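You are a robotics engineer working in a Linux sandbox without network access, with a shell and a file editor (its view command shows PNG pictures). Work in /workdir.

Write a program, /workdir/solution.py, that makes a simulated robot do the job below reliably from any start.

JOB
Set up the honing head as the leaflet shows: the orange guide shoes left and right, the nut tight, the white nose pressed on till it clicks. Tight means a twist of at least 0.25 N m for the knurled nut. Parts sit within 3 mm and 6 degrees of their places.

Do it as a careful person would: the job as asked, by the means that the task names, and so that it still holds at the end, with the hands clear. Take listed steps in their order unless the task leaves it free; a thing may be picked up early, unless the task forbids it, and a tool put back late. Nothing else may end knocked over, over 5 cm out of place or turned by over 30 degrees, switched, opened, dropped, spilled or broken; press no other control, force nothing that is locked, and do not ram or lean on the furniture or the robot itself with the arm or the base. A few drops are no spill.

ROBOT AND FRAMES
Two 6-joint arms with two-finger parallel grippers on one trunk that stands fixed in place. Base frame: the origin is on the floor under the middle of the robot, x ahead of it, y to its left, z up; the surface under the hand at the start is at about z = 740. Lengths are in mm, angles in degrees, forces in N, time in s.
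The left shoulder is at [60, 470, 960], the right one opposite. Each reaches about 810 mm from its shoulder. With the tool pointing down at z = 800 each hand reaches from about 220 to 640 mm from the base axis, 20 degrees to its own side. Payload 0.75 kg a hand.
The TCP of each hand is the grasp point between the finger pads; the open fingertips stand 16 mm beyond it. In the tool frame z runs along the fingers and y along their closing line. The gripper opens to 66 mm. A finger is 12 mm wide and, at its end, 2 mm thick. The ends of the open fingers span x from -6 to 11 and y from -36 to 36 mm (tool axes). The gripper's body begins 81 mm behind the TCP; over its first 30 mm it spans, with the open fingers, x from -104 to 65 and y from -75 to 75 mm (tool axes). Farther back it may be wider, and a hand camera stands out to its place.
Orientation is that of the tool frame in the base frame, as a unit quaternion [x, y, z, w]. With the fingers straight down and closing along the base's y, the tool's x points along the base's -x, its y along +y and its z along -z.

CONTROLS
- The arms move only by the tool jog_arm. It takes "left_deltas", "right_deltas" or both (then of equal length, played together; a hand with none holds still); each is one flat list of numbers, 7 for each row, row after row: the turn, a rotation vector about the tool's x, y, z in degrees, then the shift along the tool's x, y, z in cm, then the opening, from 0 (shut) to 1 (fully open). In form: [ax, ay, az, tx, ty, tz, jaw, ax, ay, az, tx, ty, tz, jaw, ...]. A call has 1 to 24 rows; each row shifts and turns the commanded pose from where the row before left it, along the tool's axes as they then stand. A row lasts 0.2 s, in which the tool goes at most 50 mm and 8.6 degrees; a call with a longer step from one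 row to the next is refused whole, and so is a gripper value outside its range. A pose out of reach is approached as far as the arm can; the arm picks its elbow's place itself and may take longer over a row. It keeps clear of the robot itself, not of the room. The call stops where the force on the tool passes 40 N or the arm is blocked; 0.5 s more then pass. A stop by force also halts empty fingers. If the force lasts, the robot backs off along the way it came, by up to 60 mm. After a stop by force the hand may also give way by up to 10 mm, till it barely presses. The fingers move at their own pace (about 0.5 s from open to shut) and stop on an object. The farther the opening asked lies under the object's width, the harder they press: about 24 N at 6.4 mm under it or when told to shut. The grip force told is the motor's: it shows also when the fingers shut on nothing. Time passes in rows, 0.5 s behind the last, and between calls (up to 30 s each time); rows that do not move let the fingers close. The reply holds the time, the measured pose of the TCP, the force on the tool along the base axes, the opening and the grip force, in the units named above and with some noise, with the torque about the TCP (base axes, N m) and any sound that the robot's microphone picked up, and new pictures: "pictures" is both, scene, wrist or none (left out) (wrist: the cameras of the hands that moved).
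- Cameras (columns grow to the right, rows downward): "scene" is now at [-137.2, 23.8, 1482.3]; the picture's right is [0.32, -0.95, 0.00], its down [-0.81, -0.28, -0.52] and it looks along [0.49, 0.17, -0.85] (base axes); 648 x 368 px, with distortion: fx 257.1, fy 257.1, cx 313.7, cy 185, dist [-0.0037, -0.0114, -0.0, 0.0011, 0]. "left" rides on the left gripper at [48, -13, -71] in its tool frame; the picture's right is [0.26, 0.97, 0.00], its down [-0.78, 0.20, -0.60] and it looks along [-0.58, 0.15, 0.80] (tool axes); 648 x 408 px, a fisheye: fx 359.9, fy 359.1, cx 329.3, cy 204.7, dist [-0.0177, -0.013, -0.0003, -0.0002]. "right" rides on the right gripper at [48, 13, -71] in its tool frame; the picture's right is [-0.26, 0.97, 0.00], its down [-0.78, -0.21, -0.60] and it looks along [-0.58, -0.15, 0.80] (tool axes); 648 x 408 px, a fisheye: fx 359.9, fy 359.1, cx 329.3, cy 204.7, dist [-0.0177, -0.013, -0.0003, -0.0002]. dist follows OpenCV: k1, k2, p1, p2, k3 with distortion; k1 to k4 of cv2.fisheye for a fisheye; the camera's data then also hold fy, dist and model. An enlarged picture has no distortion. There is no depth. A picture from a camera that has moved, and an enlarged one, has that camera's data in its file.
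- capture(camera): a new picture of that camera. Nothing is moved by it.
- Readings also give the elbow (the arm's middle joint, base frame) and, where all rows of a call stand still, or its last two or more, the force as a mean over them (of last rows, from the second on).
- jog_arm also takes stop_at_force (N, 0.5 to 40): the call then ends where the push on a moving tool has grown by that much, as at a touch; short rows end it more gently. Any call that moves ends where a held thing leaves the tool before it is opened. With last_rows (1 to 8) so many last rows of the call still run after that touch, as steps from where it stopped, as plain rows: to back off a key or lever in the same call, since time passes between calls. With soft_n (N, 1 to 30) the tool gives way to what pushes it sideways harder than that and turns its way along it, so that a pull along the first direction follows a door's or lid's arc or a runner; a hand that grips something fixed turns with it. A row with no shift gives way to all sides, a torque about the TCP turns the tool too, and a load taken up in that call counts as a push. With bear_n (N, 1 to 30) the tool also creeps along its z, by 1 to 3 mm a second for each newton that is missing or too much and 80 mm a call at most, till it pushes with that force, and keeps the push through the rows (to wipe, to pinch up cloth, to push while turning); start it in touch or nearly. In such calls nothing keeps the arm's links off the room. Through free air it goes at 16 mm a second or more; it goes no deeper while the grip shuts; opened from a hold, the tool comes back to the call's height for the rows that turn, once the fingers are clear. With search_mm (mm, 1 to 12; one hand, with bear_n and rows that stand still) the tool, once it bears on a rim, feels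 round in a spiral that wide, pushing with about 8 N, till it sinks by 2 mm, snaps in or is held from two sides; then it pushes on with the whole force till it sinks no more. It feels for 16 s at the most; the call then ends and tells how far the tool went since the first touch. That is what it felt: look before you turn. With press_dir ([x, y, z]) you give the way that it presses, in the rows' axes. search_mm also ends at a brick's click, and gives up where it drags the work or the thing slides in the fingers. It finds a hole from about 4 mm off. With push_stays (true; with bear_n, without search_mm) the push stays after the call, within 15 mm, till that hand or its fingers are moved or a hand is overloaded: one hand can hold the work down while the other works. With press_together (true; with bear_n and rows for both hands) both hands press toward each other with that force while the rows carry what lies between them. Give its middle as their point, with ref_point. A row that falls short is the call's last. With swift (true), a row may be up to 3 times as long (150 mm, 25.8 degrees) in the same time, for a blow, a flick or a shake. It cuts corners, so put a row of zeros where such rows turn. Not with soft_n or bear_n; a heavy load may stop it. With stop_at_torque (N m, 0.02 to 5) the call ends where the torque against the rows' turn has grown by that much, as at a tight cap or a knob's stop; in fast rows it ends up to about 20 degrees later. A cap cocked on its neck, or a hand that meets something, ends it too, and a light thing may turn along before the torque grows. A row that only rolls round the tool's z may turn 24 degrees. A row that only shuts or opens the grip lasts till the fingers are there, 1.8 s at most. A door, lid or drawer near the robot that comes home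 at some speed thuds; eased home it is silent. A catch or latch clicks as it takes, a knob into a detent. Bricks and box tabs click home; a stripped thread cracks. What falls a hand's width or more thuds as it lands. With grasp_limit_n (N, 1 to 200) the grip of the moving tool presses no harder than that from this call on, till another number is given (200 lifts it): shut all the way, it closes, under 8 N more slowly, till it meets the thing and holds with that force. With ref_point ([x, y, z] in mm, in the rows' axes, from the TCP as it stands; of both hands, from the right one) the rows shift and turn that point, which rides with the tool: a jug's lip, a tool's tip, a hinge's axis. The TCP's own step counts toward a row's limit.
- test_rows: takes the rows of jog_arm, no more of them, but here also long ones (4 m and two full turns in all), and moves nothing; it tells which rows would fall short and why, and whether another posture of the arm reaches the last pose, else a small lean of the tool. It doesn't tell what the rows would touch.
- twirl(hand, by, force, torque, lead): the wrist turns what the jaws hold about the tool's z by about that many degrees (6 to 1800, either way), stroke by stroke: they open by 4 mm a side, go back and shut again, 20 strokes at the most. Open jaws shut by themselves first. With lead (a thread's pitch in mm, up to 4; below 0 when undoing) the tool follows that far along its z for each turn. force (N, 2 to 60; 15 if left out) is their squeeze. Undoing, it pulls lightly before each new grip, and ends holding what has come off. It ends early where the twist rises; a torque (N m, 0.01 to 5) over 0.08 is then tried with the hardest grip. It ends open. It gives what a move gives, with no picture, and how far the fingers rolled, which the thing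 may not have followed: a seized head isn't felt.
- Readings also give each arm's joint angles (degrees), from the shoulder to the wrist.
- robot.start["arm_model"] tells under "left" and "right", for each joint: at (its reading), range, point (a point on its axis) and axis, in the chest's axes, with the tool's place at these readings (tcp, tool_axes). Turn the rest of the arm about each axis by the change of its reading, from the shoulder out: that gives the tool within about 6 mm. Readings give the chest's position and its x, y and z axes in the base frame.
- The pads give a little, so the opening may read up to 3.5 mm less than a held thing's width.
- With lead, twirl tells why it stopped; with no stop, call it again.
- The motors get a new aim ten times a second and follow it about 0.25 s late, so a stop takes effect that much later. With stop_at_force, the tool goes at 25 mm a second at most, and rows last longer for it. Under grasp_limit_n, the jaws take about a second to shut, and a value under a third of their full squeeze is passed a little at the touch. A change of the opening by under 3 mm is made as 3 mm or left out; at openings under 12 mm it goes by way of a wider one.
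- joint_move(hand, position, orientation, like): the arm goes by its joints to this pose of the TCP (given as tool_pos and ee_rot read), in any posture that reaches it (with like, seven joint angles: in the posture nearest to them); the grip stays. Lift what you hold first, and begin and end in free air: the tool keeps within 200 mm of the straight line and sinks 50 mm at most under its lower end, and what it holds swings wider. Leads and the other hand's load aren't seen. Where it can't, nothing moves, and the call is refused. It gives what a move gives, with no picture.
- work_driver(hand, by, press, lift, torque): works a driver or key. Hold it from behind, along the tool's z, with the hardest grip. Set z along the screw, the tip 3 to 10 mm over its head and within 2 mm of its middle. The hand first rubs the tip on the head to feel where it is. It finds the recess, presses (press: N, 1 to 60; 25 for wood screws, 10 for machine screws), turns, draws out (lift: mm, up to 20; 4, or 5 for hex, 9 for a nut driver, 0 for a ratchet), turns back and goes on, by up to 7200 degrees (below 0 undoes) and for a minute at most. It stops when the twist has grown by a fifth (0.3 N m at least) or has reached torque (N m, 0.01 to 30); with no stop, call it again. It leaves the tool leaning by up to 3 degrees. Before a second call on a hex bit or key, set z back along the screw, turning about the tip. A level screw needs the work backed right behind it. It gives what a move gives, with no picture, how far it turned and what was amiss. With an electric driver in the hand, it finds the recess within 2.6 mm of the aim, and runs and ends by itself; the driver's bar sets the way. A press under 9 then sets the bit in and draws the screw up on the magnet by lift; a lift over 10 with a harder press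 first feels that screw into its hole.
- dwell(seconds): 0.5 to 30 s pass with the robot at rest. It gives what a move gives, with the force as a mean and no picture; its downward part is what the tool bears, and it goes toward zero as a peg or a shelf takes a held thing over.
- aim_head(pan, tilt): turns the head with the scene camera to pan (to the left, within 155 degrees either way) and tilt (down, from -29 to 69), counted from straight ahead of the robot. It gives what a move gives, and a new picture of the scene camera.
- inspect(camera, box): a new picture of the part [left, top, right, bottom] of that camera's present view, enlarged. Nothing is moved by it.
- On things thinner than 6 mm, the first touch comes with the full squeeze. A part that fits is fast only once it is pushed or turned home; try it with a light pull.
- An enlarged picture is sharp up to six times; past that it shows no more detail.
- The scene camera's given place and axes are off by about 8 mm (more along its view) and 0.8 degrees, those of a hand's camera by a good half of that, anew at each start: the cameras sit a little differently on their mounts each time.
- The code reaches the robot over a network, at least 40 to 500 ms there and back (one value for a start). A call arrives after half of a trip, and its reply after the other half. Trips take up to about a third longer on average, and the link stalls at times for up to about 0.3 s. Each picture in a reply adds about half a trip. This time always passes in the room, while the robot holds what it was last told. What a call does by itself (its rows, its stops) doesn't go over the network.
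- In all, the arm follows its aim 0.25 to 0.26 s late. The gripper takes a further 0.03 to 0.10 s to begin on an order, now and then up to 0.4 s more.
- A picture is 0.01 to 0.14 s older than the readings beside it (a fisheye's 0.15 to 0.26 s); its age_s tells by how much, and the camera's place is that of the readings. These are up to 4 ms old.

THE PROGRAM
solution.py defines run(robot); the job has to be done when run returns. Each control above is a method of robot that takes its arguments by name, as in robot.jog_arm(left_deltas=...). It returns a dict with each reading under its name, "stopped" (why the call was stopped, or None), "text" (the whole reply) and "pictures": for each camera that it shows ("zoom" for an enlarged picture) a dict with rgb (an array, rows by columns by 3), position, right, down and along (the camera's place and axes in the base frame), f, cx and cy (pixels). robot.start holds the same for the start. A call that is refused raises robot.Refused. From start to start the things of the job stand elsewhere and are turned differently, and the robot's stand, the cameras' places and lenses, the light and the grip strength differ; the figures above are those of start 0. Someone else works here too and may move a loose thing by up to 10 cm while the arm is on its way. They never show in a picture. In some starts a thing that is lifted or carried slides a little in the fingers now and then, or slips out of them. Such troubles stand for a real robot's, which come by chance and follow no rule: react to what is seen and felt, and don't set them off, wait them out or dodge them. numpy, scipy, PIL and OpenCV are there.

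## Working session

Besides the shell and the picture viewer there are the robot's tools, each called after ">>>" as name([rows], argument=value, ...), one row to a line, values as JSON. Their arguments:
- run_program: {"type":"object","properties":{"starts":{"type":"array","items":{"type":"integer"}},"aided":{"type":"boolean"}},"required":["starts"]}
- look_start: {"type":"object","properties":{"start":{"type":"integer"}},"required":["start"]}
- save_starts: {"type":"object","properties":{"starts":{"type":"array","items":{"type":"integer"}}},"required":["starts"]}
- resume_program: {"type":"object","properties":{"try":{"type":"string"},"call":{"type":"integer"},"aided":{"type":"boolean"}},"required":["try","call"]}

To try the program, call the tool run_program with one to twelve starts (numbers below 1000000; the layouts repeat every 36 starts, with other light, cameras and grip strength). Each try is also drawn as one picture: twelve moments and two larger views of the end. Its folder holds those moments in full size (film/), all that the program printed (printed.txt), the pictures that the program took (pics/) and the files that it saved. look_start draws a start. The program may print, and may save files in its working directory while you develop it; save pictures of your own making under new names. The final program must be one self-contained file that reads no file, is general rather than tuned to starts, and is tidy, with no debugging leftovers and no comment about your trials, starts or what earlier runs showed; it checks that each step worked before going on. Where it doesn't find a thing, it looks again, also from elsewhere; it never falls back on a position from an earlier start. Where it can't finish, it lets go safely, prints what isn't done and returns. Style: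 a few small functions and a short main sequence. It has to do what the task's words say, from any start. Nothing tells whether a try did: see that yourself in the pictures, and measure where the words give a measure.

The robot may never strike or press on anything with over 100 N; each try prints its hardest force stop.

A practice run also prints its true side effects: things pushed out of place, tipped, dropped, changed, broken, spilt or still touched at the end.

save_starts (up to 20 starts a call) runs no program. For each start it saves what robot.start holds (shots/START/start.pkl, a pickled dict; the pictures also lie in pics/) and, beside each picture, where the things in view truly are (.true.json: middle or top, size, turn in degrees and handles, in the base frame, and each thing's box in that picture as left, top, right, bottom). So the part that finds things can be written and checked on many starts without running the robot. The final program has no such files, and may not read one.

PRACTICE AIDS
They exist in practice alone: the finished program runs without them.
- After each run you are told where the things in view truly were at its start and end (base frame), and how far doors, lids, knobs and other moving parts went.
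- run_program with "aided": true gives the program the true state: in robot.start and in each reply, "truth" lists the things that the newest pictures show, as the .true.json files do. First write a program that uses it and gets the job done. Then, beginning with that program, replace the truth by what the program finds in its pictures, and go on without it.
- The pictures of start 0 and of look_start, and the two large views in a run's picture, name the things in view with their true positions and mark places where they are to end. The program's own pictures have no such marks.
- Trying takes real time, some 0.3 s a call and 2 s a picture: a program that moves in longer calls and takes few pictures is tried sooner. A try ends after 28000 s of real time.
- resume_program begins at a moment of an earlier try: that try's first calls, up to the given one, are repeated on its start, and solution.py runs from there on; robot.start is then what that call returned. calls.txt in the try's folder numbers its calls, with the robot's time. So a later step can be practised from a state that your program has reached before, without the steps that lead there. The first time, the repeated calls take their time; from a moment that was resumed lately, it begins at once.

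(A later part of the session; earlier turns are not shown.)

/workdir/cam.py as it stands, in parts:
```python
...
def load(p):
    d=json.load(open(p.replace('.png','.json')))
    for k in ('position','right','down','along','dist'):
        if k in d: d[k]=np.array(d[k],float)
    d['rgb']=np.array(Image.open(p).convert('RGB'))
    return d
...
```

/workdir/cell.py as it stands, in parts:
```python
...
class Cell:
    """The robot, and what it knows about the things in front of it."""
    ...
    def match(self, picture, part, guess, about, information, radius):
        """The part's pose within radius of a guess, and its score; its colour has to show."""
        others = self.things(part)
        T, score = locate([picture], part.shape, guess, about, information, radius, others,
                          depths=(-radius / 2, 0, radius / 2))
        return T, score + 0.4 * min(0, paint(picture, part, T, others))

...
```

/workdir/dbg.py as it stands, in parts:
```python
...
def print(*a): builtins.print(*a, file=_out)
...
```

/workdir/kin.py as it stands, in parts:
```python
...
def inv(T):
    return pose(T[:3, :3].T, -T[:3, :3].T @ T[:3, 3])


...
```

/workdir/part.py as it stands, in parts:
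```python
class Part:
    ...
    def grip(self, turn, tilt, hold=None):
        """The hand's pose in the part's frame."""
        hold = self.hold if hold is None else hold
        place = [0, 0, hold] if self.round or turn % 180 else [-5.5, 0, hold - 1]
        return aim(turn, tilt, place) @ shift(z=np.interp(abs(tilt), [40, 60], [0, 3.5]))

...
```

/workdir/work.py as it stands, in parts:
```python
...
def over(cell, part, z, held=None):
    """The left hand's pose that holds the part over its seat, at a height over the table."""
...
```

```bash
cd /workdir && grep -n "STOPPED" runs/033_start44/log.txt | head; n=$(grep -n "STOPPED" runs/033_start44/log.txt | grep -i force | head -1 | cut -d: -f1); sed -n "$((n-40)),$((n+20))p" runs/033_start44/log.txt | cut -c1-190
```

```text
746:    l #592 STOPPED at [590.5  36.  866.9] F [6.2, -5.2, -2.0] w 11.1 stopped in row 3 (left hand): the force on the tool passed its limit at 40 N (the readings are from after the stop); the commanded pose is now the measured one
1686:    l #1289 STOPPED at [565.7  48.4 867.1] F [-7.7, 10.9, -2.2] w 38.5 stopped in row 3 (left hand): the torque grew by the amount asked; the commanded pose is now the measured one
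  settle l True calls 1 #557 miss [-0.31 -0.44 -0.05] [-0.3 -0.2 -5.6] q [ 44.  49.  47. -17.  53.  23.]
    l #558 at [591.8  35.3 901. ] cmd [-0.2  0.1 -3.5] s [-0.9 -0.1  1.  -0.4 -1.   0.8] F [7.0, -8.6, 0.9] 0.7 w 11.1 
    l #559 at [591.9  35.3 900.1] cmd [ 0.1  0.4 -2.5] s [-0.9 -0.1  1.1 -1.1 -1.3  0.9] F [6.2, -7.2, 0.9] 1.1 w 11.1 
    l #560 at [591.7  35.4 898.6] cmd [-4.6 -4.6 -2.9] s [ 1.   0.   1.  -0.9 -0.9  0.9] F [7.8, -6.6, 1.1] 1.61 w 11.1 
    l #561 at [592.3  35.  898.5] cmd [-0.6 -0.1 -2. ] s [ 1.   0.1  1.1 -0.2 -0.8  1.1] F [8.4, -8.2, 3.4] 3.47 w 11.1 
    l #562 at [592.1  35.1 898.5] cmd [2.4 3.7 1.8] s [-0.5 -0.7  0.9  1.8  1.3 -0.7] F [11.1, -11.2, 2.9] 2.92 w 11.1 
    l #563 at [592.2  35.1 898.4] cmd [-3.4 -3.4 -3.3] s [ 1.1 -0.6  1.2 -1.2 -0.7  1.1] F [9.4, -9.6, 4.6] 3.91 w 11.1 
    l #564 at [592.1  35.1 898.5] cmd [-0.9  0.   1.1] s [ 1.1 -0.8  1.1 -0.7  0.1  1. ] F [5.9, -4.6, 1.3] 1.73 w 11.1 
    l #565 at [591.8  35.3 898.5] cmd [2.7 3.9 0.2] s [-0.6 -0.9  1.   1.3  0.8 -0.6] F [10.5, -11.2, 3.0] 2.69 w 11.1 
    l #566 at [591.8  35.3 898.5] cmd [ 0.1  0.5 -2.8] s [-0.7 -0.9  1.2  0.3 -1.5 -0.1] F [8.4, -9.1, 3.6] 3.73 w 11.1 
    l #567 at [591.9  35.2 898.4] cmd [-0.   1.1 -0.5] s [-1.  -1.   1.3  0.1 -1.3 -0.1] F [8.7, -8.9, 4.0] 4.06 w 11.1 
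    l #568 at [591.7  35.5 898.5] cmd [-0.6  0.7 -1.5] s [-0.8 -0.9  1.  -1.1  1.   0.5] F [9.5, -9.7, 3.3] 4.4 w 11.1 
    l #569 at [591.6  35.7 898.5] cmd [-4.8 -4.4 -1.6] s [ 1.1 -0.8  1.  -1.1  1.2  1.1] F [7.9, -7.0, 3.1] 3.45 w 11.1 
    l #570 at [589.8  35.7 896.8] cmd [-0.9 -0.4 -0.9] s [ 1.  -0.9  0.8  0.6  1.3  0.9] F [10.1, -8.1, 3.4] 3.91 w 11.1 
    l #571 at [589.8  35.5 896.1] cmd [ 4.3  4.5 -3.1] s [-1.  -0.7  1.   0.8 -1.2 -0.7] F [2.7, -2.9, 3.7] 3.84 w 11.1 
  lower l True calls 14 #571 miss [ 1.01 -0.84 -0.8 ] [ 0.7  1.2 -6.1] push 3.84
  L120 HEAD s=0.74 r=5 d=[-0.52  0.38  1.04] w=[-0.17  0.12 -0.08] 0.3s
  L121 STONE s=0.82 r=5 d=[-0.75  0.35  1.24] w=[-1.76 -4.98 -0.13] 0.1s
  L122 HEAD s=0.73 r=5 d=[-0.02  0.07 -0.14] w=[0.05 0.01 0.07] 0.5s
  L123 STONE s=0.84 r=5 d=[-1.03 -1.4   0.49] w=[ 1.98  5.16 -1.66] 0.1s
<watch #573 [-0.99  0.32 -3.5 ] [-1.01 -1.12] 1s
<thread #573  4s
    l #574 at [590.1  35.5 889.4] cmd [-0.4  0.9 -5.8] s [-1.  -0.6  0.9 -1.   1.1  0.6] F [5.7, -6.2, 2.7] 3.35 w 11.1 
    l #575 at [589.8  35.7 883.4] cmd [ -0.8  -0.  -10.1] s [-0.8 -0.1  0.8 -1.2  1.5  0.8] F [5.3, -5.4, 5.7] 5.41 w 11.1 
    l #576 at [590.5  35.5 876.2] cmd [ -1.2  -0.2 -10.9] s [-0.5 -0.   1.2 -1.3 -0.7  1.1] F [4.4, -3.4, 4.8] 5.95 w 11.1 
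    l #577 at [590.6  35.7 871.7] cmd [-1.1  0.3 -6.3] s [-0.3 -0.   1.3 -1.  -1.1  1.1] F [3.5, -3.5, 5.7] 6.43 w 11.1 
    l #578 at [590.8  35.5 867.5] cmd [-0.6  1.1 -5.2] s [-0.4 -0.2  1.3 -1.2 -1.   1.2] F [4.1, -4.9, 5.8] 6.32 w 11.1 
    l #579 at [590.9  35.4 865.8] cmd [-0.   1.2 -0. ] s [-0.7 -0.5  1.1  0.7  1.3  0.5] F [9.8, -8.5, 5.1] 5.58 w 11.1 
    l #580 at [590.9  35.7 865.7] cmd [-0.3  1.1  3.5] s [-0.8 -1.   0.9  1.6  2.5 -0.5] F [16.9, -16.1, 3.4] 4.12 w 11.1 
    l #581 at [590.8  35.7 865.7] cmd [ 0.7 -0.   2.2] s [-0.9 -1.   0.1  1.5  2.3 -1.1] F [9.1, -7.1, 0.2] 0.43 w 11.1 
    l #582 at [590.8  35.9 865.8] cmd [-1.8  2.  -3.7] s [-0.9 -1.   1.2 -0.9  1.1  0.7] F [19.5, -17.9, 4.4] 3.09 w 11.1 
    l #583 at [590.8  35.9 865.8] cmd [-0.5  0.9 -1.1] s [-1.  -1.   1.3 -1.4 -0.7  1.1] F [19.1, -17.6, 3.5] 3.23 w 11.1 
    l #584 at [590.6  36.  865.9] cmd [-1.   1.1 -1.4] s [-1.  -1.   1.2 -0.9  0.3  1.1] F [21.5, -19.8, 3.6] 3.26 w 11.1 
    l #585 at [590.5  36.  866.1] cmd [-0.9  0.8 -1.2] s [-1.  -1.   1.2 -0.8  1.   1.2] F [21.5, -20.8, 4.1] 3.63 w 11.1 
    l #586 at [590.4  36.1 866.2] cmd [-0.7  0.7 -1.1] s [-1.  -1.   1.1 -0.6  1.4  1.1] F [24.6, -22.1, 2.6] 2.76 w 11.1 
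    l #587 at [590.4  36.6 866.4] cmd [-0.6  0.8 -1.3] s [-0.9 -0.9  0.9  0.7  2.1  0.9] F [26.8, -23.4, 2.7] 2.7 w 11.1 
    l #588 at [590.3  36.8 866.6] cmd [-5.  -3.6 -1.6] s [ 1.  -1.   1.1 -0.8  1.7  1.2] F [28.4, -23.9, 3.2] 2.87 w 11.5 
    l #589 at [590.3  36.9 866.7] cmd [-1.1  0.  -1.4] s [ 1.1 -1.   1.3 -1.3 -0.7  1.3] F [26.1, -21.7, 3.6] 2.67 w 11.5 
    l #590 at [590.3  36.8 866.8] cmd [ 1.2  3.4 -1.8] s [-0.1 -1.   1.3  0.6 -1.   0.9] F [26.7, -23.6, 5.4] 4.6 w 11.5 
    l #591 at [590.3  36.8 867. ] cmd [-0.4  1.7 -1.8] s [-0.3 -1.   1.2 -0.4  0.   1.2] F [29.4, -25.4, 3.4] 4.16 w 11.1 
    l #592 STOPPED at [590.5  36.  866.9] F [6.2, -5.2, -2.0] w 11.1 stopped in row 3 (left hand): the force on the tool passed its limit at 40 N (the readings are from after the stop); the 
At the stone: stopped in row 3 (left hand): the force on the tool passed its limit at 40 N (the readings are from after the stop); the commanded pose is now the measured one.
    l #593 at [590.5  35.7 866.9] cmd [0. 0. 0.] s [-0.1 -0.  -0.   0.9  0.8 -0. ] F [4.8, -4.5, -0.6] -1.11 w 11.1 
    r #594 at [ 481.2 -100.9  957.6] cmd [ 4.7  0.3 37.2] s [ 0.2 -1.  -1.  -1.   1.   1. ] F [-0.8, 0.9, -3.8] -3.8 w 65.9 
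    r #595 at [ 275.1 -440.   951.2] cmd [-195.4 -344.4  -20.4] s [-1. -1.  1. -1.  1. -1.] F [5.8, 2.7, 1.4] 1.3 w 65.9 
<free_place #595 [380. -20. 740.] lean 0 rest 0 hand [383.4 -19.9 786.6] az 2 t 35 low 0s
    l #596 at [589.3  35.6 940.1] cmd [-0.1 -2.4 90.7] s [ 0.8 -1.  -1.   1.   1.  -1. ] F [-0.2, 1.2, -3.9] -3.9 w 11.1 
    l #597 at [384.  -20.9 942.9] cmd [-203.7  -57.6   -8.8] s [ 1.  1. -1.  1.  1.  1.] F [-3.7, 12.7, -2.3] -2.3 w 11.1 
    l #598 at [385.5 -19.2 812.8] cmd [   2.6    7.9 -136.8] s [-1.  1.  1. -1. -1.  1.] F [0.8, -2.0, 2.3] 2.11 w 11.1 
  L124 STONE s=0.74 r=5 d=[ 0.18 -0.75 -4.68] w=[-0.69 -0.14 -1.79] 0.2s
    l #600 at [383.3 -19.1 801.3] cmd [-6.2 -7.  -6.6] s [ 1.  1. -1.  1.  1.  1.] F [-2.6, 10.4, 2.1] 1.28 w 11.1 
    l #601 at [383.4 -19.5 799. ] cmd [ 0.7 -0.4 -2.4] s [ 0.8  1.  -1.   0.4  0.2  1.1] F [-3.1, 10.4, 1.7] 1.59 w 11.1 
    l #602 at [383.  -19.8 796.8] cmd [-0.2 -0.5 -2.3] s [ 0.9  1.  -1.  -0.4  0.4  0.9] F [-1.8, 7.3, 2.4] 2.18 w 11.1 
    l #603 at [383.5 -20.6 795.4] cmd [-0.4  0.  -2.7] s [ 1.   1.  -0.5 -0.6 -0.   1. ] F [-1.8, 6.1, 3.0] 2.79 w 11.1 
    l #604 at [384.  -21.2 795.4] cmd [ 1.1 -0.2 -1.7] s [ 0.6  1.1 -0.6  0.9 -1.   1. ] F [-4.1, 9.6, 4.6] 4.68 w 11.1 
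    l #605 at [384.4 -20.7 795.4] cmd [-1.3  2.6  3.9] s [0.7 0.1 1.  1.7 0.6 0.8] F [3.8, -10.1, 2.1] 1.85 w 11.1 
    l #606 at [384.2 -21.  795.3] cmd [-1.5  0.6 -2.6] s [1.  0.2 1.1 1.3 0.3 1. ] F [3.6, -8.9, 2.2] 2.49 w 11.1 
    l #607 at [383.9 -20.6 795.2] cmd [-0.8  0.7 -1.1] s [1.  0.3 1.  1.6 1.  1. ] F [2.9, -9.9, 2.8] 2.66 w 11.1 
    l #608 at [383.8 -20.3 795.3] cmd [-0.5  0.9 -2.7] s [ 0.9  0.6  1.1  1.5 -0.1  0.9] F [4.5, -8.8, 4.6] 4.3 w 11.1 
    l #609 at [383.6 -21.1 794.8] cmd [ 1.9  1.9 -1.1] s [-0.   0.6  1.   1.2  1.3  0.6] F [3.5, -8.5, 6.0] 4.88 w 11.1 
    l #610 at [383.6 -21.2 794.7] cmd [ 1.3  1.6 -2.1] s [-0.7  0.8  1.1  1.1  0.3  1. ] F [3.0, -8.7, 6.0] 5.73 w 11.1 
```

```bash
cd /workdir && for s in 36 42; do d=$(ls -d runs/03[13]_start$s); echo == $d; grep -n -B14 -A6 "can't reach" $d/log.txt | cut -c1-200; done
```

```text
== runs/031_start36
462-    l #360 at [379.9 -23.8 827.4] cmd [ 4.  -5.2 52.2] s [ 1. -1. -1. -1.  1.  1.] F [8.9, -9.0, -3.8] -3.6 w 18.2 
463-  L85 STONE s=0.83 r=5 d=[1.05 1.32 2.37] w=[-0.54  0.47  0.99] 0.2s
464-<pick #361 w 18.2 F 25.6 held [-0.03  2.3  45.83] [-0.9   0.18  1.13] 1s
465->thread #361 stone
466-    l #362 at [378.2 -22.9 878.2] cmd [-2.5  2.3 54.5] s [ 1.  -0.5 -1.  -1.   1.   1. ] F [0.3, 1.0, -3.9] -3.9 w 18.2 
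467-    l #363 at [540.9  86.6 959. ] cmd [160.3 111.8  60.2] s [-1.  1. -1. -1.  1.  1.] F [-9.3, 6.9, -3.9] -3.9 w 17.9 
468-    l #364 at [550.7  69.5 940.1] cmd [  7.3 -17.3 -20. ] s [ 1.  1. -1. -1.  1.  1.] F [-10.0, 7.6, -2.1] -2.02 w 17.9 
469-    r #365 at [433.8 -99.4 960.7] cmd [154.5 344.7  13. ] s [ 1.  1. -1.  1.  1. -1.] F [-3.2, -3.0, 0.3] -0.91 w 66.1 
470-    r #366 at [440.4 -90.1 938.2] cmd [  3.7   8.  -27.2] s [ 1.  1.  1.  1. -1. -1.] F [0.3, 1.2, 3.5] 2.72 w 66.1 
471-  L86 HEAD s=0.84 r=8 d=[ 1.2  -1.26  0.96] w=[ 0.24  0.51 -0.31] 0.3s
472-  L87 STONE s=0.87 r=5 d=[ 0.13 -0.08 -2.71] w=[-0.08  0.12  1.45] 0.2s
473-  L88 HEAD s=0.75 r=13 d=[-2.07 -0.23 -1.72] w=[ 0.4   0.23 -0.04] 0.5s
474-  L89 STONE s=0.84 r=5 d=[0.75 0.42 0.11] w=[-0.55  0.45  1.37] 0.1s
475-<watch #368 [ 0.58  2.56 38.99] [-0.45 -0.6 ] 1s
476:At the stone: the left hand can't reach [575.  72. 958.].
477-    l #369 at [549.7  70.5 939.2] cmd [0. 0. 0.] s [ 1.   0.9 -0.8 -1.  -1.   0.7] F [-6.4, 5.3, -0.2] -1.19 w 17.9 
478-    r #370 at [443.1 -90.1 952. ] cmd [ 3.2  2.1 31.9] s [ 1. -1. -1. -1.  1.  1.] F [1.5, -0.1, -3.3] -3.3 w 66.1 
479-    r #371 at [ 280.8 -436.8  947.8] cmd [-162.2 -353.6  -12.7] s [-1. -1.  1. -1.  1. -1.] F [4.6, 1.8, 0.6] 0.84 w 66.1 
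480-<free_place #371 [380. -20. 740.] lean 0 rest 0 hand [380.2 -22.2 788.2] az -90 t 24 low 0s
481-    l #372 at [538.   82.2 942.3] cmd [-10.1  15.2  18.1] s [-1. -1.  1.  1. -1. -1.] F [15.1, -10.3, 1.4] 1.4 w 17.9 
482-    l #373 at [379.3 -21.  936.7] cmd [-157.5 -109.1   -9.2] s [ 1.  1. -1.  1.  1. -1.] F [-6.3, 7.4, -3.1] -3.1 w 17.9 
== runs/033_start42
622-    l #486 at [333.9 -20.7 828.4] cmd [ 2.3 -3.  51.1] s [-1. -1. -1.  1.  1. -1.] F [0.8, -2.7, -5.0] -5.02 w 11.1 
623-  L111 STONE s=0.85 r=5 d=[-0.19 -0.3  -0.25] w=[ 0.78 -0.41  0.15] 0.2s
624-<pick #487 w 11.1 F 25.0 held [-6.04 -0.05 49.66] [ 0.78  0.53 -0.02] 1s
625->thread #487 stone
626-    l #488 at [333.5 -18.9 852.8] cmd [ 0.3  1.5 25.5] s [-1. -1. -1.  1.  1. -1.] F [-1.0, 0.6, -6.2] -6.2 w 11.1 
627-    l #489 at [588.9  37.6 952.2] cmd [255.3  65.   85.3] s [-1.  1. -1.  1.  1. -1.] F [-12.5, 11.7, -3.7] -3.7 w 11.1 
628-    l #490 at [598.8  33.2 943. ] cmd [ 7.6 -5.4 -9.4] s [-0.4  1.  -1.  -1.   1.   1. ] F [-13.2, 12.8, -4.0] -3.3 w 11.1 
629-    r #491 at [ 476.1 -115.4  955.6] cmd [193.4 328.3  10.5] s [ 1.  1. -1.  1.  1. -1.] F [-8.8, -5.9, -1.6] -1.42 w 65.9 
630-    r #492 at [ 481.2 -103.7  938.3] cmd [  4.3  12.1 -17.2] s [ 1.   1.  -0.4  1.  -1.  -1. ] F [-7.1, -6.8, -0.8] -1.47 w 65.9 
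631-  L112 HEAD s=0.00 r=8 d=[ 0. -0.  0.] w=[0. 0. 0.] 0.0s
632-  L113 HEAD s=0.00 r=11 d=[ 0. -0.  0.] w=[0. 0. 0.] 0.1s
633-  L114 HEAD s=0.73 r=12 d=[-1.5  -2.69 -0.2 ] w=[ 0.48 -0.03  0.  ] 0.5s
634-  L115 STONE s=0.80 r=5 d=[ 0.22 -0.77 -2.84] w=[-0.71 -2.9  -1.6 ] 0.1s
635-<watch #494 [-7.32 -1.55 39.19] [-0.43 -2.73] 1s
636:At the stone: the left hand can't reach [576.  37. 946.].
637-    l #495 at [598.9  32.7 943.3] cmd [0. 0. 0.] s [-0.5  1.  -0.9 -0.1 -0.8  1. ] F [-8.3, 8.2, -1.9] -2.1 w 11.1 
638-    r #496 at [ 483.3 -100.2  954.2] cmd [ 0.7 -0.1 29.2] s [ 1. -1. -1. -1.  1.  1.] F [0.9, -0.2, -4.9] -4.9 w 65.9 
639-    r #497 at [ 278.6 -438.5  950.6] cmd [-201.3 -342.4  -14.1] s [-1. -1.  1. -1.  1. -1.] F [4.8, 1.8, 1.5] 1.29 w 65.9 
640-<free_place #497 [330. -20. 740.] lean 0 rest 0 hand [335.9 -19.3 792.3] az -1 t 28 low 0s
641-    l #498 at [585.1  40.5 958. ] cmd [-16.2   7.9  28.8] s [ 1. -1.  1. -1. -1.  1.] F [15.5, -13.4, 1.3] 1.3 w 11.1 
642-    l #499 at [333.7 -18.1 955.4] cmd [-246.3  -63.9   -6. ] s [ 1.  1. -1. -1.  1.  1.] F [-2.7, 9.6, -3.3] -3.3 w 11.1 
```

```bash
cd /workdir && cat > v/f1.py <<'E'
import re,glob,numpy as np
rows=[]
for f in sorted(glob.glob('/workdir/runs/03[0-3]_start*/log.txt')):
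    L=open(f).read().splitlines()
    for i,l in enumerate(L):
        m=re.match(r'  lower (\w) (\w+) calls (\d+) #(\d+)',l)
        if not m: continue
        n=int(m[3]); js=[]
        k=i-1
        while len(js)<n and k>0:
            mm=re.match(r'    [lr] #(\d+) at \[(.*?)\] cmd.* F \[(.*?)\] (\S+) w',L[k])
            if mm: js.append((np.array(mm[2].split(),float),np.array(mm[3].split(','),float),float(mm[4])))
            k-=1
        js=js[::-1]
        if not js: continue
        z=np.array([j[0][2] for j in js]); h=np.array([np.hypot(*j[1][:2]) for j in js])
        # longest stall: calls w/o 0.5 progress
        stall=0;s=0;low=z[0]
        for a in z[1:]:
            if a<low-0.6: low=a;s=0
            else: s+=1;stall=max(stall,s)
        rows.append((h.max(),stall,m[2],n,f.split('/')[-2],m[4],z[-1]))
H=np.array([r[0] for r in rows]);S=np.array([r[1] for r in rows]);ok=np.array([r[2]=='True' for r in rows])
print(len(rows),np.percentile(H,[50,90,99,99.9,100]))
for r in sorted(rows,key=lambda r:-r[0])[:25]: print(r)
print('stall hist True',np.bincount(S[ok]));print('False',np.bincount(S[~ok]))
E
python3 v/f1.py
```

```text
1907 [11.5        18.01298829 23.9978543  30.08898719 31.54837555]
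(np.float64(31.548375552474962), 7, 'True', 19, '030_start16', '572', np.float64(858.3))
(np.float64(31.326027517066382), 11, 'False', 12, '030_start16', '1093', np.float64(872.4))
(np.float64(29.96064084761873), 1, 'True', 14, '031_start47', '75', np.float64(787.3))
(np.float64(29.256964982718216), 8, 'True', 9, '031_start36', '1175', np.float64(872.4))
(np.float64(29.179616172938257), 1, 'False', 14, '033_start53', '712', np.float64(846.4))
(np.float64(27.517630711963555), 2, 'False', 7, '033_start52', '543', np.float64(874.6))
(np.float64(27.189703933658418), 1, 'False', 6, '031_start43', '588', np.float64(864.4))
(np.float64(27.18271509617831), 3, 'True', 4, '031_start18', '1056', np.float64(872.6))
(np.float64(26.61766330841233), 7, 'False', 20, '031_start19', '555', np.float64(860.0))
(np.float64(26.166390656718402), 1, 'True', 12, '033_start45', '92', np.float64(788.4))
(np.float64(26.034208265280512), 14, 'False', 25, '031_start41', '659', np.float64(843.1))
(np.float64(25.78565492672234), 12, 'False', 19, '033_start38', '576', np.float64(865.1))
(np.float64(25.74975728040946), 15, 'False', 20, '031_start36', '635', np.float64(860.2))
(np.float64(25.198412648418948), 1, 'False', 6, '030_start16', '675', np.float64(867.6))
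(np.float64(24.942533953069002), 12, 'False', 20, '033_start45', '557', np.float64(861.3))
(np.float64(24.76065427245411), 2, 'False', 7, '033_start46', '531', np.float64(879.1))
(np.float64(24.53670719554684), 14, 'False', 21, '033_start42', '596', np.float64(859.0))
(np.float64(24.520399670478454), 1, 'True', 12, '031_start43', '237', np.float64(838.3))
(np.float64(24.32817296880306), 0, 'True', 9, '033_start42', '704', np.float64(838.8))
(np.float64(24.008540147205952), 1, 'False', 6, '030_start15', '629', np.float64(872.8))
(np.float64(23.83044271514904), 2, 'False', 9, '031_start47', '199', np.float64(881.2))
(np.float64(23.64000846023537), 3, 'True', 4, '031_start37', '1122', np.float64(872.5))
(np.float64(23.527430798963152), 3, 'True', 14, '033_start49', '893', np.float64(879.0))
(np.float64(23.380547470065796), 2, 'False', 6, '033_start52', '762', np.float64(882.7))
(np.float64(23.289911979223966), 1, 'False', 6, '031_start41', '187', np.float64(867.3))
stall hist True [1255  262   63   24   12    5    2    2    3    1]
False [ 8 69 56 23 16 28 22 19 17  5  4  5  2  0  3  1]
```

```bash
cd /workdir && sed -n 612,626p runs/033_start42/log.txt | cut -c1-200; echo ...; sed -n 640,760p runs/033_start42/log.txt | grep -v "^    [lr] #" | cut -c1-200; echo; sed -n 480,600p runs/031_start36/log.txt | grep -v "^    [lr] #" | cut -c1-200
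```

```text
  L109 STONE s=0.87 r=6 d=[ 1.39 -1.09 -1.65] w=[-0.38 -0.53 -0.27] 0.2s
    l #480 at [332.7 -18.9 800.7] cmd [ 14.4  -9.6 -23.1] s [-1.  1. -1. -1. -1.  1.] F [-2.6, 6.3, 3.6] 2.25 w 28.1 
  settle l True calls 0 #480 miss [-0.24 -1.06  0.39] [-0.4 -0.1 -0.2] q [ 71.  37.  90. -38.  36.  67.]
    l #481 at [330.9 -20.8 797.3] cmd [-5.6 -0.8 -5.8] s [ 0.7  1.  -0.2 -0.7 -1.   0.8] F [-1.3, 1.9, 2.2] 2.68 w 28.1 
    l #482 at [331.6 -20.7 793.9] cmd [ 5.8  0.6 -1.6] s [-1.1  1.  -0.9  1.1 -0.9 -0.9] F [-4.0, 8.0, 2.4] 2.08 w 28.1 
    l #483 at [333.  -20.4 792.2] cmd [ 1.   0.1 -1.4] s [-1.   1.  -0.7  0.4 -1.1 -0.8] F [-3.4, 8.3, 2.7] 2.07 w 28.1 
  lower l True calls 3 #483 miss [-0.54  0.45 -0.04] [-0.1 -0.  -0.4] push 2.07
  L110 STONE s=0.87 r=4 d=[ 0.11 -0.05 -0.74] w=[0.3  0.53 0.18] 0.2s
  settle l True calls 0 #484 miss [-0.32  0.53 -1.41] [ 0.2  0.5 -0.1] q [ 71.  38.  89. -39.  35.  68.]
    l #485 at [333.7 -21.2 792.6] cmd [0. 0. 0.] s [-0.9  0.9 -0.6  0.3  0.5 -0.8] F [-2.7, 6.1, 1.9] 1.83 w 11.1 
    l #486 at [333.9 -20.7 828.4] cmd [ 2.3 -3.  51.1] s [-1. -1. -1.  1.  1. -1.] F [0.8, -2.7, -5.0] -5.02 w 11.1 
  L111 STONE s=0.85 r=5 d=[-0.19 -0.3  -0.25] w=[ 0.78 -0.41  0.15] 0.2s
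<pick #487 w 11.1 F 25.0 held [-6.04 -0.05 49.66] [ 0.78  0.53 -0.02] 1s
>thread #487 stone
    l #488 at [333.5 -18.9 852.8] cmd [ 0.3  1.5 25.5] s [-1. -1. -1.  1.  1. -1.] F [-1.0, 0.6, -6.2] -6.2 w 11.1 
...
<free_place #497 [330. -20. 740.] lean 0 rest 0 hand [335.9 -19.3 792.3] az -1 t 28 low 0s
  L116 STONE s=0.86 r=5 d=[-0.71  0.57  0.9 ] w=[-0.88  1.27  2.3 ] 0.1s
  lower l False calls 7 #509 miss [ -1.69   1.47 -21.06] [-0.1  0.7 -0. ] push 5.97
<set_down #515 [332.35 -21.39 769.46] 1s
>find #519 stone [332.35 -21.39 769.46]
<scan #523 [[468.0, 301.0], [412.0, 17.0], [390.0, -153.0]] 1s
<changes #523 [[620.0, -95.0], [334.0, -15.0]] 0s
<spot #526 S117 place [334. -15. 740.] sure 1.01 at [329. -18. 774.] lean 0 24s
<find #526 True [328.55 -17.86 773.91] lean 0 26s
>pick #526 stone left part [328.5 -17.9 773.9] lean 0 hand [334.4 -17.8 792.2] az 1 t 30 low g30 e20
  L118 STONE s=0.83 r=25 d=[-0.46  0.18  0.  ] w=[ 0.19  0.08 -0.83] 0.2s
  L119 STONE s=0.83 r=6 d=[-0.46 -0.4   0.12] w=[0.01 0.7  0.28] 0.2s
  settle l True calls 0 #533 miss [-1.12  0.14 -0.68] [-0.  -0.2 -0.1] q [ 74.  44.  75. -37.  57.  91.]
  lower l True calls 3 #536 miss [ 0.94 -0.1   1.03] [-0.1 -0.4  0.5] push 2.67
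  L120 STONE s=0.84 r=4 d=[ 1.29 -0.3  -1.22] w=[ 0.   -0.42 -0.06] 0.2s
  settle l True calls 1 #538 miss [-0.14  0.73 -0.82] [ 0.1 -0.8  0.2] q [ 74.  45.  75. -37.  56.  92.]
  L121 STONE s=0.84 r=5 d=[-0.54 -0.84  0.24] w=[ 1.31 -0.84 -0.  ] 0.2s
<pick #541 w 11.1 F 24.7 held [-6.17 -0.1  48.55] [ 1.4  -1.6  -0.23] 1s
>thread #541 stone
  L122 HEAD s=0.75 r=8 d=[-2.72  1.13  1.59] w=[-0.39 -0.79 -0.23] 0.3s
  L123 STONE s=0.90 r=5 d=[ 0.86 -0.35 -1.12] w=[0.19 0.74 0.51] 0.2s
  L124 HEAD s=0.71 r=5 d=[ 0.01 -0.05 -0.  ] w=[ 0.    0.   -0.01] 0.5s
  L125 STONE s=0.82 r=5 d=[-1.57  0.69  1.4 ] w=[-0.56 -1.3  -1.35] 0.1s
<watch #548 [-4.17  0.9  25.94] [0.69 2.02] 1s
  lower l True calls 7 #556 miss [ 1.03 -0.93  2.97] [ 0.4  0.6 -0.6] push 0.01
  L126 HEAD s=0.85 r=5 d=[ 1.69 -1.29 -0.83] w=[0.36 0.53 0.11] 0.3s
  L127 STONE s=0.89 r=5 d=[ 0.8  -0.51 -1.21] w=[0.8  1.38 0.56] 0.1s
  L128 HEAD s=0.69 r=5 d=[ 0.11  0.14 -0.2 ] w=[ 0.02 -0.02 -0.  ] 0.5s
  L129 STONE s=0.83 r=5 d=[-0.48 -0.82  0.72] w=[-0.67 -1.37 -2.57] 0.1s
<watch #558 [-1.53 -0.36  3.81] [-0.6   0.05] 1s
  settle l True calls 1 #559 miss [-0.16 -1.89  1.66] [ 0.5 -0.1 -0.8] q [ 43.  51.  41. -10.  59.  16.]
  lower l True calls 2 #561 miss [ 1.03 -1.31  2.07] [ 0.5 -0.1 -0.8] push 0.02
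  settle l False calls 8 #569 miss [-0.07 -1.21  0.48] [ 1.   0.2 -0.6] q [ 43.  50.  42. -10.  58.  16.]
  lower l True calls 4 #573 miss [-0.58 -1.17 -0.4 ] [ 1.3  0.4 -0.6] push 0.89
  L130 HEAD s=0.82 r=5 d=[ 0.44 -0.34 -0.25] w=[0.17 0.5  0.08] 0.3s
  L131 STONE s=0.88 r=5 d=[-0.9   0.02  0.32] w=[0.97 1.21 0.85] 0.1s
  L132 HEAD s=0.68 r=5 d=[ 0.14  0.06 -0.14] w=[ 0.03  0.02 -0.02] 0.5s
  L133 STONE s=0.83 r=5 d=[-0.23 -1.63  0.69] w=[-0.66 -0.74 -2.17] 0.1s
<watch #575 [ 0.01 -0.21 -4.93] [-0.86  0.41] 1s
<thread #575  4s

<free_place #371 [380. -20. 740.] lean 0 rest 0 hand [380.2 -22.2 788.2] az -90 t 24 low 0s
  L90 STONE s=0.83 r=5 d=[-0.11  0.35  0.24] w=[ 0.02 -0.06 -0.25] 0.2s
  lower l False calls 5 #381 miss [ -0.55   1.39 -20.1 ] [0.5 0.1 0.1] push 6.48
<set_down #387 [380.62 -21.81 769.46] 1s
>find #391 stone [380.62 -21.81 769.46]
<scan #395 [[466.0, 307.0], [492.0, -100.0], [440.0, -184.0]] 1s
<changes #395 [[576.0, -168.0], [386.0, -33.0]] 0s
<spot #398 S91 place [386. -33. 740.] sure 1.06 at [381. -21. 772.] lean 0 27s
<find #398 True [381.07 -21.4  771.93] lean 0 28s
>pick #398 stone left part [381.1 -21.4 771.9] lean 0 hand [381.4 -21.3 791.2] az -90 t 30 low g30 e20
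  L92 STONE s=0.86 r=25 d=[-0.48 -1.37 -2.37] w=[ 1.29 -0.28  0.09] 0.2s
  L93 STONE s=0.84 r=6 d=[-0.25  0.66  0.57] w=[-0.16 -0.04  0.23] 0.2s
  settle l True calls 0 #406 miss [ 0.7  -0.17 -1.77] [-0.1  0.4 -0. ] q [ 48.  46.  70.  29.  45. -57.]
  lower l True calls 3 #409 miss [-0.71 -0.56 -0.14] [-0.4  0.2 -0.3] push 2.6
  L94 STONE s=0.82 r=4 d=[-0.34  1.76  1.57] w=[-1.25 -0.04 -0.27] 0.2s
  settle l True calls 1 #411 miss [-0.76  0.61 -0.79] [-2.3 -0.2 -0.5] q [ 48.  48.  69.  28.  46. -56.]
  L95 STONE s=0.84 r=5 d=[ 0.69 -0.76 -0.41] w=[0.56 0.72 0.16] 0.2s
<pick #414 w 18.2 F 26.0 held [-0.06 -0.14 50.17] [-1.73  0.49  0.31] 1s
>thread #414 stone
  L96 HEAD s=0.88 r=5 d=[0.17 0.13 0.38] w=[-0.08  0.04  0.08] 0.3s
  L97 STONE s=0.86 r=5 d=[ 0.11 -0.08 -0.13] w=[ 0.12  0.07 -0.08] 0.1s
  L98 HEAD s=0.73 r=5 d=[-0.12 -0.5   0.09] w=[-0.1  -0.22  0.02] 0.5s
  L99 STONE s=0.91 r=5 d=[ 1.29  0.73 -0.53] w=[ 0.47 -0.1   1.38] 0.1s
<watch #421 [ 1.64  3.93 42.15] [ 0.26 -0.36] 1s
  lower l True calls 7 #429 miss [ 0.18  0.27 -0.35] [ 0.2  0.4 -0.5] push 0.82
  L100 HEAD s=0.81 r=5 d=[-0.1  -0.09 -0.7 ] w=[ 0.2  -0.03  0.03] 0.3s
  L101 STONE s=0.87 r=5 d=[ 0.4   0.01 -0.3 ] w=[-0.14  0.4  -0.01] 0.1s
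  L102 HEAD s=0.71 r=5 d=[ 0.05  0.07 -0.16] w=[ 0.02 -0.03  0.01] 0.5s
  L103 STONE s=0.94 r=5 d=[-0.76 -0.88  0.05] w=[ 1.29 -1.25  0.9 ] 0.1s
<watch #431 [-3.06  0.78  7.51] [-0.11 -0.53] 1s
  settle l True calls 1 #432 miss [ 0.5  -0.08  1.34] [-0.2  0.3 -1. ] q [ 34.  48.  45.  16.  62. -28.]
  lower l True calls 1 #433 miss [ 1.27 -0.72  2.35] [-0.4  0.1 -1.1] push -0.16
  settle l True calls 7 #440 miss [ 0.13  0.2  -1.28] [-0.   0.3 -0.9] q [ 34.  48.  46.  16.  62. -28.]
  lower l True calls 5 #445 miss [ 0.29 -0.32  0.91] [ 0.1  0.5 -0.9] push -0.16
  L104 HEAD s=0.79 r=5 d=[-0.14 -0.3  -0.02] w=[ 0.07 -0.07 -0.02] 0.4s
  L105 STONE s=0.87 r=5 d=[ 0.52  0.38 -0.15] w=[-0.48  0.57 -0.64] 0.1s
  L106 HEAD s=0.69 r=5 d=[ 0.12  0.1  -0.07] w=[ 0.05 -0.01 -0.02] 0.5s
  L107 STONE s=0.93 r=5 d=[ 0.11 -0.25 -0.35] w=[ 2.26 -2.23  0.43] 0.1s
<watch #447 [-0.52 -0.54 -5.76] [ 0.25 -0.51] 1s
<thread #447  4s
  lower l True calls 3 #450 miss [-0.57  0.52 -0.58] [-0.3  0.4 -0.8] push 0.37
  L108 HEAD s=0.64 r=8 d=[-0.3   1.74 -0.76] w=[-0.46 -0.41 -0.04] 0.5s
  L109 HEAD s=0.64 r=5 d=[ 0.1   0.11 -0.06] w=[-0.02  0.   -0.02] 0.5s
<height_over_seat #456 stone 1.6417231826181933 [-0.26  0.3   1.64] lean 1.1 2s
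CHECKPOINT done3 call 456 t 
MOUNT stone 456
<scan #462 [[466.0, 307.0], [492.0, -100.0], [440.0, -184.0]] 1s
>pick #462 stone right part [558.9 -74.3 773.7] lean 0 hand [553.1 -74.3 792. ] az 0 t 35 low g35 e18
```

```bash
cd /workdir && cat dev.py | head -60; ls runs/033_start42 | grep -v "^L[0-9]\|^S[0-9]" | head -40
```

```text
import json,glob,pickle,sys
from PIL import Image
for f in ('kin.py','vis.py','shapes.py'): exec(open('/workdir/'+f).read())
np.set_printoptions(precision=2,suppress=True,linewidth=200)
def loadpic(p):
    d=json.load(open(p.replace('.png','.json')));d['rgb']=np.array(Image.open(p).convert('RGB'));return Picture(d)
def draw(pic,items,up=1,others=()):
    im=cv2.resize(pic.rgb,None,fx=up,fy=up,interpolation=cv2.INTER_CUBIC)
    for (shape,T),c in zip(items,[(255,0,255),(0,255,255),(255,255,0),(0,255,0)]*5):
        P,_=pic.visible(shape,T,[o for o in list(items)+list(others) if o[1] is not T])
        if len(P):
            for u in (pic.project(apply(T,P))[0]+0.5)*up-0.5: cv2.circle(im,tuple(np.round(u*16).astype(int)),12,c,-1,cv2.LINE_AA,4)
    return im
def sheet(out,ims,cols=3,scale=1):
    ims=[cv2.resize(i,None,fx=scale,fy=scale,interpolation=cv2.INTER_AREA) for i in ims]
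    h=max(i.shape[0] for i in ims);w=max(i.shape[1] for i in ims);M=np.zeros((h*((len(ims)+cols-1)//cols),w*cols,3),np.uint8)
    for k,i in enumerate(ims): M[k//cols*h:k//cols*h+i.shape[0],k%cols*w:k%cols*w+i.shape[1]]=i
    Image.fromarray(M).save(out)
def fitdims(build,dims,free,views,widths=(6,4,3,2,1.5,1,1),info=None,prior=1.0):
    """views: list of [picture,T]; joint fit of poses and dims"""
    dims=dict(dims);info=belief(30,10) if info is None else info
    for width in widths:
      for it in range(2):
        n=len(free)+6*len(views);H=np.zeros((n,n));g=np.zeros(n);H[:len(free),:len(free)]=np.eye(len(free))/prior**2;sc=[]
        for i,(pic,T) in enumerate(views):
            kw=getattr(pic,'kw',{})
            if i==0 or kw: S=build(**{**dims,**kw});Sd=[build(**{**dims,**kw,k:dims[k]+0.004}) for k in free]
            eye=apply(inv(T),pic.T[:3,3]);P,t=S.edges(eye);W=apply(T,P)
            keep=pic.inside(pic.project(W)[0])&~S.hides(eye,P,-0.12)
            for o,at in pic.cover: keep&=~o.hides(apply(inv(at),pic.T[:3,3]),apply(inv(at),W),0.3)
            D=[(s.edges(eye)[0][keep]-P[keep])/0.004@T[:3,:3].T if len(s.edges(eye)[0])==len(P) else 0*P[keep] for s in Sd]
            W=W[keep];px,v=pic.project(W);N=pic.normals(W,t[keep]@T[:3,:3].T);miss,st=pic.steps(px,N,int(2.5*width)+4)
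            like=st*np.exp(-.5*(miss/width)**2);sh=like/(like.sum(1,keepdims=True)+.15)
            sl=(np.c_[N,-(N*v[:,:2]).sum(1)/v[:,2]]*pic.f/v[:,2:])@pic.T[:3,:3].T
            J=np.c_[np.array([(d*sl).sum(1) for d in D]).reshape(len(free),len(W)).T,sl,np.cross(W-T[:3,3],sl)]
            ix=np.r_[np.arange(len(free)),len(free)+6*i+np.arange(6)]
            H[np.ix_(ix,ix)]+=(J.T*sh.sum(1))@J/width**2;g[ix]+=J.T@(sh*miss).sum(1)/width**2
            H[np.ix_(ix[-6:],ix[-6:])]+=info
            sc.append((st*np.exp(-.5*(miss/1.5)**2)).max(1).mean())
        x=np.linalg.solve(H,g)*1.3
        for k,d in zip(free,x): dims[k]+=d
        for i,v in enumerate(views): v[1]=twist(x[len(free)+6*i:][:6],v[1][:3,3])@v[1]
    print({k:round(float(v),2) for k,v in dims.items()},np.array(sc))
    return dims
def fitmulti(build,dims,free,groups,widths=(4,3,2,1.5,1,1,1),prior=1.0,its=2):
    """groups: list of [pictures,T,others]; one pose for each group"""
    dims=dict(dims);info=belief(30,10);nf=len(free)
    for width in widths:
      for it in range(its):
        n=nf+6*len(groups);H=np.zeros((n,n));g=np.zeros(n);H[:nf,:nf]=np.eye(nf)/prior**2;sc=[]
        S=build(**dims);Sd=[build(**{**dims,k:dims[k]+0.002}) for k in free]
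        for i,(pics,T,others) in enumerate(groups):
          ix=np.r_[np.arange(nf),nf+6*i+np.arange(6)];H[np.ix_(ix[-6:],ix[-6:])]+=info
          for pic in pics:
            eye=apply(inv(T),pic.T[:3,3]);P,t=S.edges(eye);W=apply(T,P)
            keep=pic.inside(pic.project(W)[0])&~S.hides(eye,P,-0.12)
            for o,at in [*pic.cover,*others]: keep&=~o.hides(apply(inv(at),pic.T[:3,3]),apply(inv(at),W),0.3)
            D=[(s.edges(eye)[0][keep]-P[keep])/0.002@T[:3,:3].T if len(s.edges(eye)[0])==len(P) else 0*P[keep] for s in Sd]
            W=W[keep];px,v=pic.project(W);N=pic.normals(W,t[keep]@T[:3,:3].T);miss,st=pic.steps(px,N,int(2.5*width)+4)
            like=st*np.exp(-.5*(miss/width)**2);sh=like/(like.sum(1,keepdims=True)+.15)
calls.txt
ck_done0.pkl
ck_done1.pkl
ck_done10.pkl
ck_done11.pkl
ck_done2.pkl
ck_done3.pkl
ck_done4.pkl
ck_done5.pkl
ck_done6.pkl
ck_done7.pkl
ck_done8.pkl
ck_done9.pkl
film
film.png
log.txt
pics
printed.txt
solution.py
```

```bash
cd /workdir && sed -n 486,497p runs/033_start42/calls.txt | cut -c1-400; python3 - <<'E'
import pickle,numpy as np
np.set_printoptions(precision=2,suppress=True,linewidth=200)
d=pickle.load(open('/workdir/runs/033_start42/ck_done3.pkl','rb'))
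a=d['arms'][0]
print(d['n'],np.degrees(a['bias'][:6]),a['bias'][6:9],np.degrees(a['bias'][9:]),a['shoulder'],d['cell']['stand'])
d=pickle.load(open('/workdir/runs/031_start36/ck_done2.pkl','rb'))
a=d['arms'][0]
print(d['n'],np.degrees(a['bias'][:6]),a['bias'][6:9],np.degrees(a['bias'][9:]),a['shoulder'],d['cell']['stand'])
E
cat off.py | head -40
```

```text
486 765.7 s jog_arm
487 766.0 s inspect
488 767.7 s jog_arm
489 771.3 s jog_arm
490 772.7 s jog_arm
491 776.1 s jog_arm
492 777.5 s jog_arm
493 777.8 s inspect
494 778.3 s inspect
495 780.5 s jog_arm
496 781.6 s jog_arm
497 785.2 s jog_arm
424 [-1.09  0.24 -0.08  3.54 -0.42 -0.97] [17.23  1.63  2.99] [0.13 0.04 0.1 ] [ 60.  469.8 960. ] [[  1.    -0.01   0.   568.85]
 [  0.01   1.     0.    48.43]
 [  0.     0.     1.   740.  ]
 [  0.     0.     0.     1.  ]]
294 [ 0.73  0.2  -0.2  -1.96 -0.63 -0.29] [-22.94  10.05   0.95] [ 0.27 -0.43 -0.39] [ 60.1 470.1 960. ] [[  1.    -0.01   0.   528.25]
 [  0.01   1.     0.    62.5 ]
 [  0.     0.     1.   740.  ]
 [  0.     0.     0.     1.  ]]
exec(open('/workdir/dev.py').read())
for f in ('arm.py','part.py','cell.py','work.py'): exec(compile(open('/workdir/'+f).read(),f,'exec'))
import time
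class Fake:
    def __init__(s,k): s.start=pickle.load(open(f'/workdir/shots/{k}/start.pkl','rb'))
def fake_cell(k):
    cell=Cell(Fake(k)); cell.stand=shift(550,50,TABLE); cell.rack=shift(580,-200.5,TABLE); cell.holder=shift(620,240,TABLE)
    t=json.load(open(glob.glob(f'/workdir/shots/{k}/**/*scene*.true.json',recursive=True)[0])); t=t if isinstance(t,list) else t['things']
    P=cell.parts
    for p,y in zip(P[1:7],POCKETS[::-1]): p.pose=p.home=cell.rack@shift(y=y,z=4)
    for p,y in zip(P[7:9],HOLES[::-1]): p.pose=p.home=cell.holder@shift(y=y,z=4)@spin(89)
    for i,n in ((0,'lower keeper'),(9,'upper keeper'),(10,'nut'),(11,'nose')):
        x=[x for x in t if n in x['name']]
        P[i].pose=shift(*x[0]['centre'][:2],TABLE) if x else None
    return cell
```

```bash
cd /workdir && cat > v/g1.py <<'E'
exec(open('/workdir/off.py').read())
import re
for d in sorted(glob.glob('/workdir/runs/03[0-3]_start*')):
    try: ck=pickle.load(open(d+'/ck_done2.pkl','rb'))
    except Exception: continue
    class R: start=ck['start']
    cell=Cell(R()); cell.__dict__.update(ck['cell'])
    for a,s in zip(cell.arms,ck['arms']): a.__dict__.update(s)
    out=[]
    for part in cell.parts[1:7]:
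        s=''
        for cap in (10,15,20):
            def room(grip): return min(cap, cell.left.room(*[over(cell, part, part.entry + z, inv(grip)) for z in (35, 0, -25)]))
            G=[(turn,tilt) for turn in range(0,360,90) for tilt in (25,30,35,40)]
            g=max(G,key=lambda g: room(part.grip(*g))-0.1*g[1])
            s+=f'{g[0]}/{g[1]}:{room(part.grip(*g)):.0f} '
        out.append(s)
    print(d[-8:],' | '.join(out))
E
python3 v/g1.py
```

```text
_start14 90/25:10 90/25:15 90/30:20  | 270/35:10 270/40:15 270/40:18  | 90/25:10 90/30:15 90/30:20  | 180/30:10 180/30:15 180/35:20  | 0/25:10 0/25:15 0/25:20  | 270/25:10 270/25:15 270/25:20 
_start15 90/25:10 90/25:15 90/30:20  | 270/40:10 270/40:15 270/40:17  | 90/30:10 90/30:15 90/30:20  | 180/30:10 180/35:15 180/35:20  | 0/25:10 0/25:15 0/25:20  | 270/25:10 270/25:15 270/25:20 
_start16 90/25:10 90/25:15 90/30:20  | 270/40:10 270/40:15 270/40:17  | 90/30:10 90/30:15 90/30:20  | 180/30:10 180/35:15 180/35:20  | 0/25:10 0/25:15 0/25:20  | 270/25:10 270/25:15 270/25:20 
_start17 90/25:10 90/30:15 90/30:20  | 270/40:10 270/40:15 270/40:15  | 90/30:10 90/30:15 90/35:20  | 180/35:10 180/35:15 180/35:20  | 0/25:10 0/25:15 0/25:20  | 270/25:10 270/25:15 270/30:20 
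_start18 90/25:10 90/25:15 90/30:20  | 270/35:10 270/40:15 270/40:18  | 90/25:10 90/30:15 90/30:20  | 180/30:10 180/30:15 180/35:20  | 0/25:10 0/25:15 0/25:20  | 270/25:10 270/25:15 270/25:20 
_start19 90/25:10 90/25:15 90/30:20  | 270/40:10 270/40:15 270/40:18  | 90/30:10 90/30:15 90/30:20  | 180/30:10 180/35:15 180/35:20  | 0/25:10 0/25:15 0/25:20  | 270/25:10 270/25:15 270/25:20 
_start36 90/25:10 90/25:15 90/30:20  | 270/35:10 270/40:15 270/40:18  | 90/25:10 90/30:15 90/30:20  | 180/30:10 180/30:15 180/35:20  | 0/25:10 0/25:15 0/25:20  | 270/25:10 270/25:15 270/25:20 
_start37 90/25:10 90/25:15 90/30:20  | 270/40:10 270/40:15 270/40:17  | 90/30:10 90/30:15 90/30:20  | 180/30:10 180/35:15 180/35:20  | 0/25:10 0/25:15 0/25:20  | 270/25:10 270/25:15 270/25:20 
_start40 90/25:10 90/25:15 90/30:20  | 270/40:10 270/40:15 270/40:18  | 90/30:10 90/30:15 90/30:20  | 180/30:10 180/35:15 180/35:20  | 0/25:10 0/25:15 0/25:20  | 270/25:10 270/25:15 270/25:20 
_start41 0/25:10 90/25:15 90/25:20  | 270/35:10 270/35:15 270/40:20  | 90/25:10 90/25:15 90/30:20  | 180/30:10 180/30:15 180/35:20  | 0/25:10 0/25:15 0/25:20  | 270/25:10 270/25:15 270/25:20 
_start43 0/25:10 90/25:15 90/25:20  | 270/35:10 180/40:15 270/40:19  | 90/25:10 90/25:15 90/30:20  | 180/30:10 180/30:15 180/35:20  | 0/25:10 0/25:15 0/25:20  | 270/25:10 270/25:15 270/25:20 
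_start47 90/25:10 90/25:15 90/30:20  | 270/35:10 270/40:15 270/40:18  | 90/25:10 90/30:15 90/30:20  | 180/30:10 180/30:15 180/35:20  | 0/25:10 0/25:15 0/25:20  | 270/25:10 270/25:15 270/25:20 
_start38 90/25:10 90/30:15 90/30:20  | 270/40:10 270/40:15 270/40:16  | 90/30:10 90/30:15 90/30:20  | 180/35:10 180/35:15 180/35:20  | 0/25:10 0/25:15 0/25:20  | 270/25:10 270/25:15 270/25:20 
_start39 90/25:10 90/30:15 90/30:20  | 270/40:10 270/40:15 270/40:17  | 90/30:10 90/30:15 90/30:20  | 180/30:10 180/35:15 180/35:20  | 0/25:10 0/25:15 0/25:20  | 270/25:10 270/25:15 270/25:20 
_start42 90/25:10 90/25:15 90/30:20  | 270/40:10 270/40:15 270/40:17  | 90/25:10 90/30:15 90/30:20  | 180/30:10 180/35:15 180/35:20  | 0/25:10 0/25:15 0/25:20  | 270/25:10 270/25:15 270/25:20 
_start44 90/25:10 90/30:15 90/30:20  | 270/40:10 270/40:15 270/40:17  | 90/30:10 90/30:15 90/30:20  | 180/30:10 180/35:15 180/35:20  | 0/25:10 0/25:15 0/25:20  | 270/25:10 270/25:15 270/25:20 
_start45 90/25:10 90/25:15 90/30:20  | 270/35:10 270/40:15 270/40:18  | 90/25:10 90/30:15 90/30:20  | 180/30:10 180/30:15 180/35:20  | 0/25:10 0/25:15 0/25:20  | 270/25:10 270/25:15 270/25:20 
_start46 90/25:10 90/25:15 90/30:20  | 270/35:10 270/40:15 270/40:19  | 90/25:10 90/30:15 90/30:20  | 180/30:10 180/30:15 180/35:20  | 0/25:10 0/25:15 0/25:20  | 270/25:10 270/25:15 270/25:20 
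_start48 90/25:10 90/25:15 90/30:20  | 270/35:10 270/40:15 270/40:18  | 90/25:10 90/30:15 90/30:20  | 180/30:10 180/30:15 180/35:20  | 0/25:10 0/25:15 0/25:20  | 270/25:10 270/25:15 270/25:20 
_start49 0/25:10 90/25:15 0/30:20  | 270/35:10 270/40:15 270/40:19  | 90/25:10 90/25:15 90/30:20  | 180/30:10 180/30:15 180/35:20  | 0/25:10 0/25:15 0/25:20  | 270/25:10 270/25:15 270/25:20 
_start50 90/25:10 90/25:15 90/30:20  | 270/35:10 270/40:15 270/40:18  | 90/25:10 90/30:15 90/30:20  | 180/30:10 180/35:15 180/35:20  | 0/25:10 0/25:15 0/25:20  | 270/25:10 270/25:15 270/25:20 
_start51 90/25:10 90/25:15 90/30:20  | 270/40:10 270/40:15 270/40:17  | 90/30:10 90/30:15 90/30:20  | 180/30:10 180/35:15 180/35:20  | 0/25:10 0/25:15 0/25:20  | 270/25:10 270/25:15 270/25:20 
_start52 90/25:10 90/25:15 90/30:20  | 270/40:10 270/40:15 270/40:17  | 90/30:10 90/30:15 90/30:20  | 180/30:10 180/35:15 180/35:20  | 0/25:10 0/25:15 0/25:20  | 270/25:10 270/25:15 270/25:20 
_start53 90/25:10 90/30:15 90/30:20  | 270/40:10 270/40:15 270/40:16  | 90/30:10 90/30:15 90/30:20  | 180/35:10 180/35:15 180/35:20  | 0/25:10 0/25:15 0/25:20  | 270/25:10 270/25:15 270/25:20 
```

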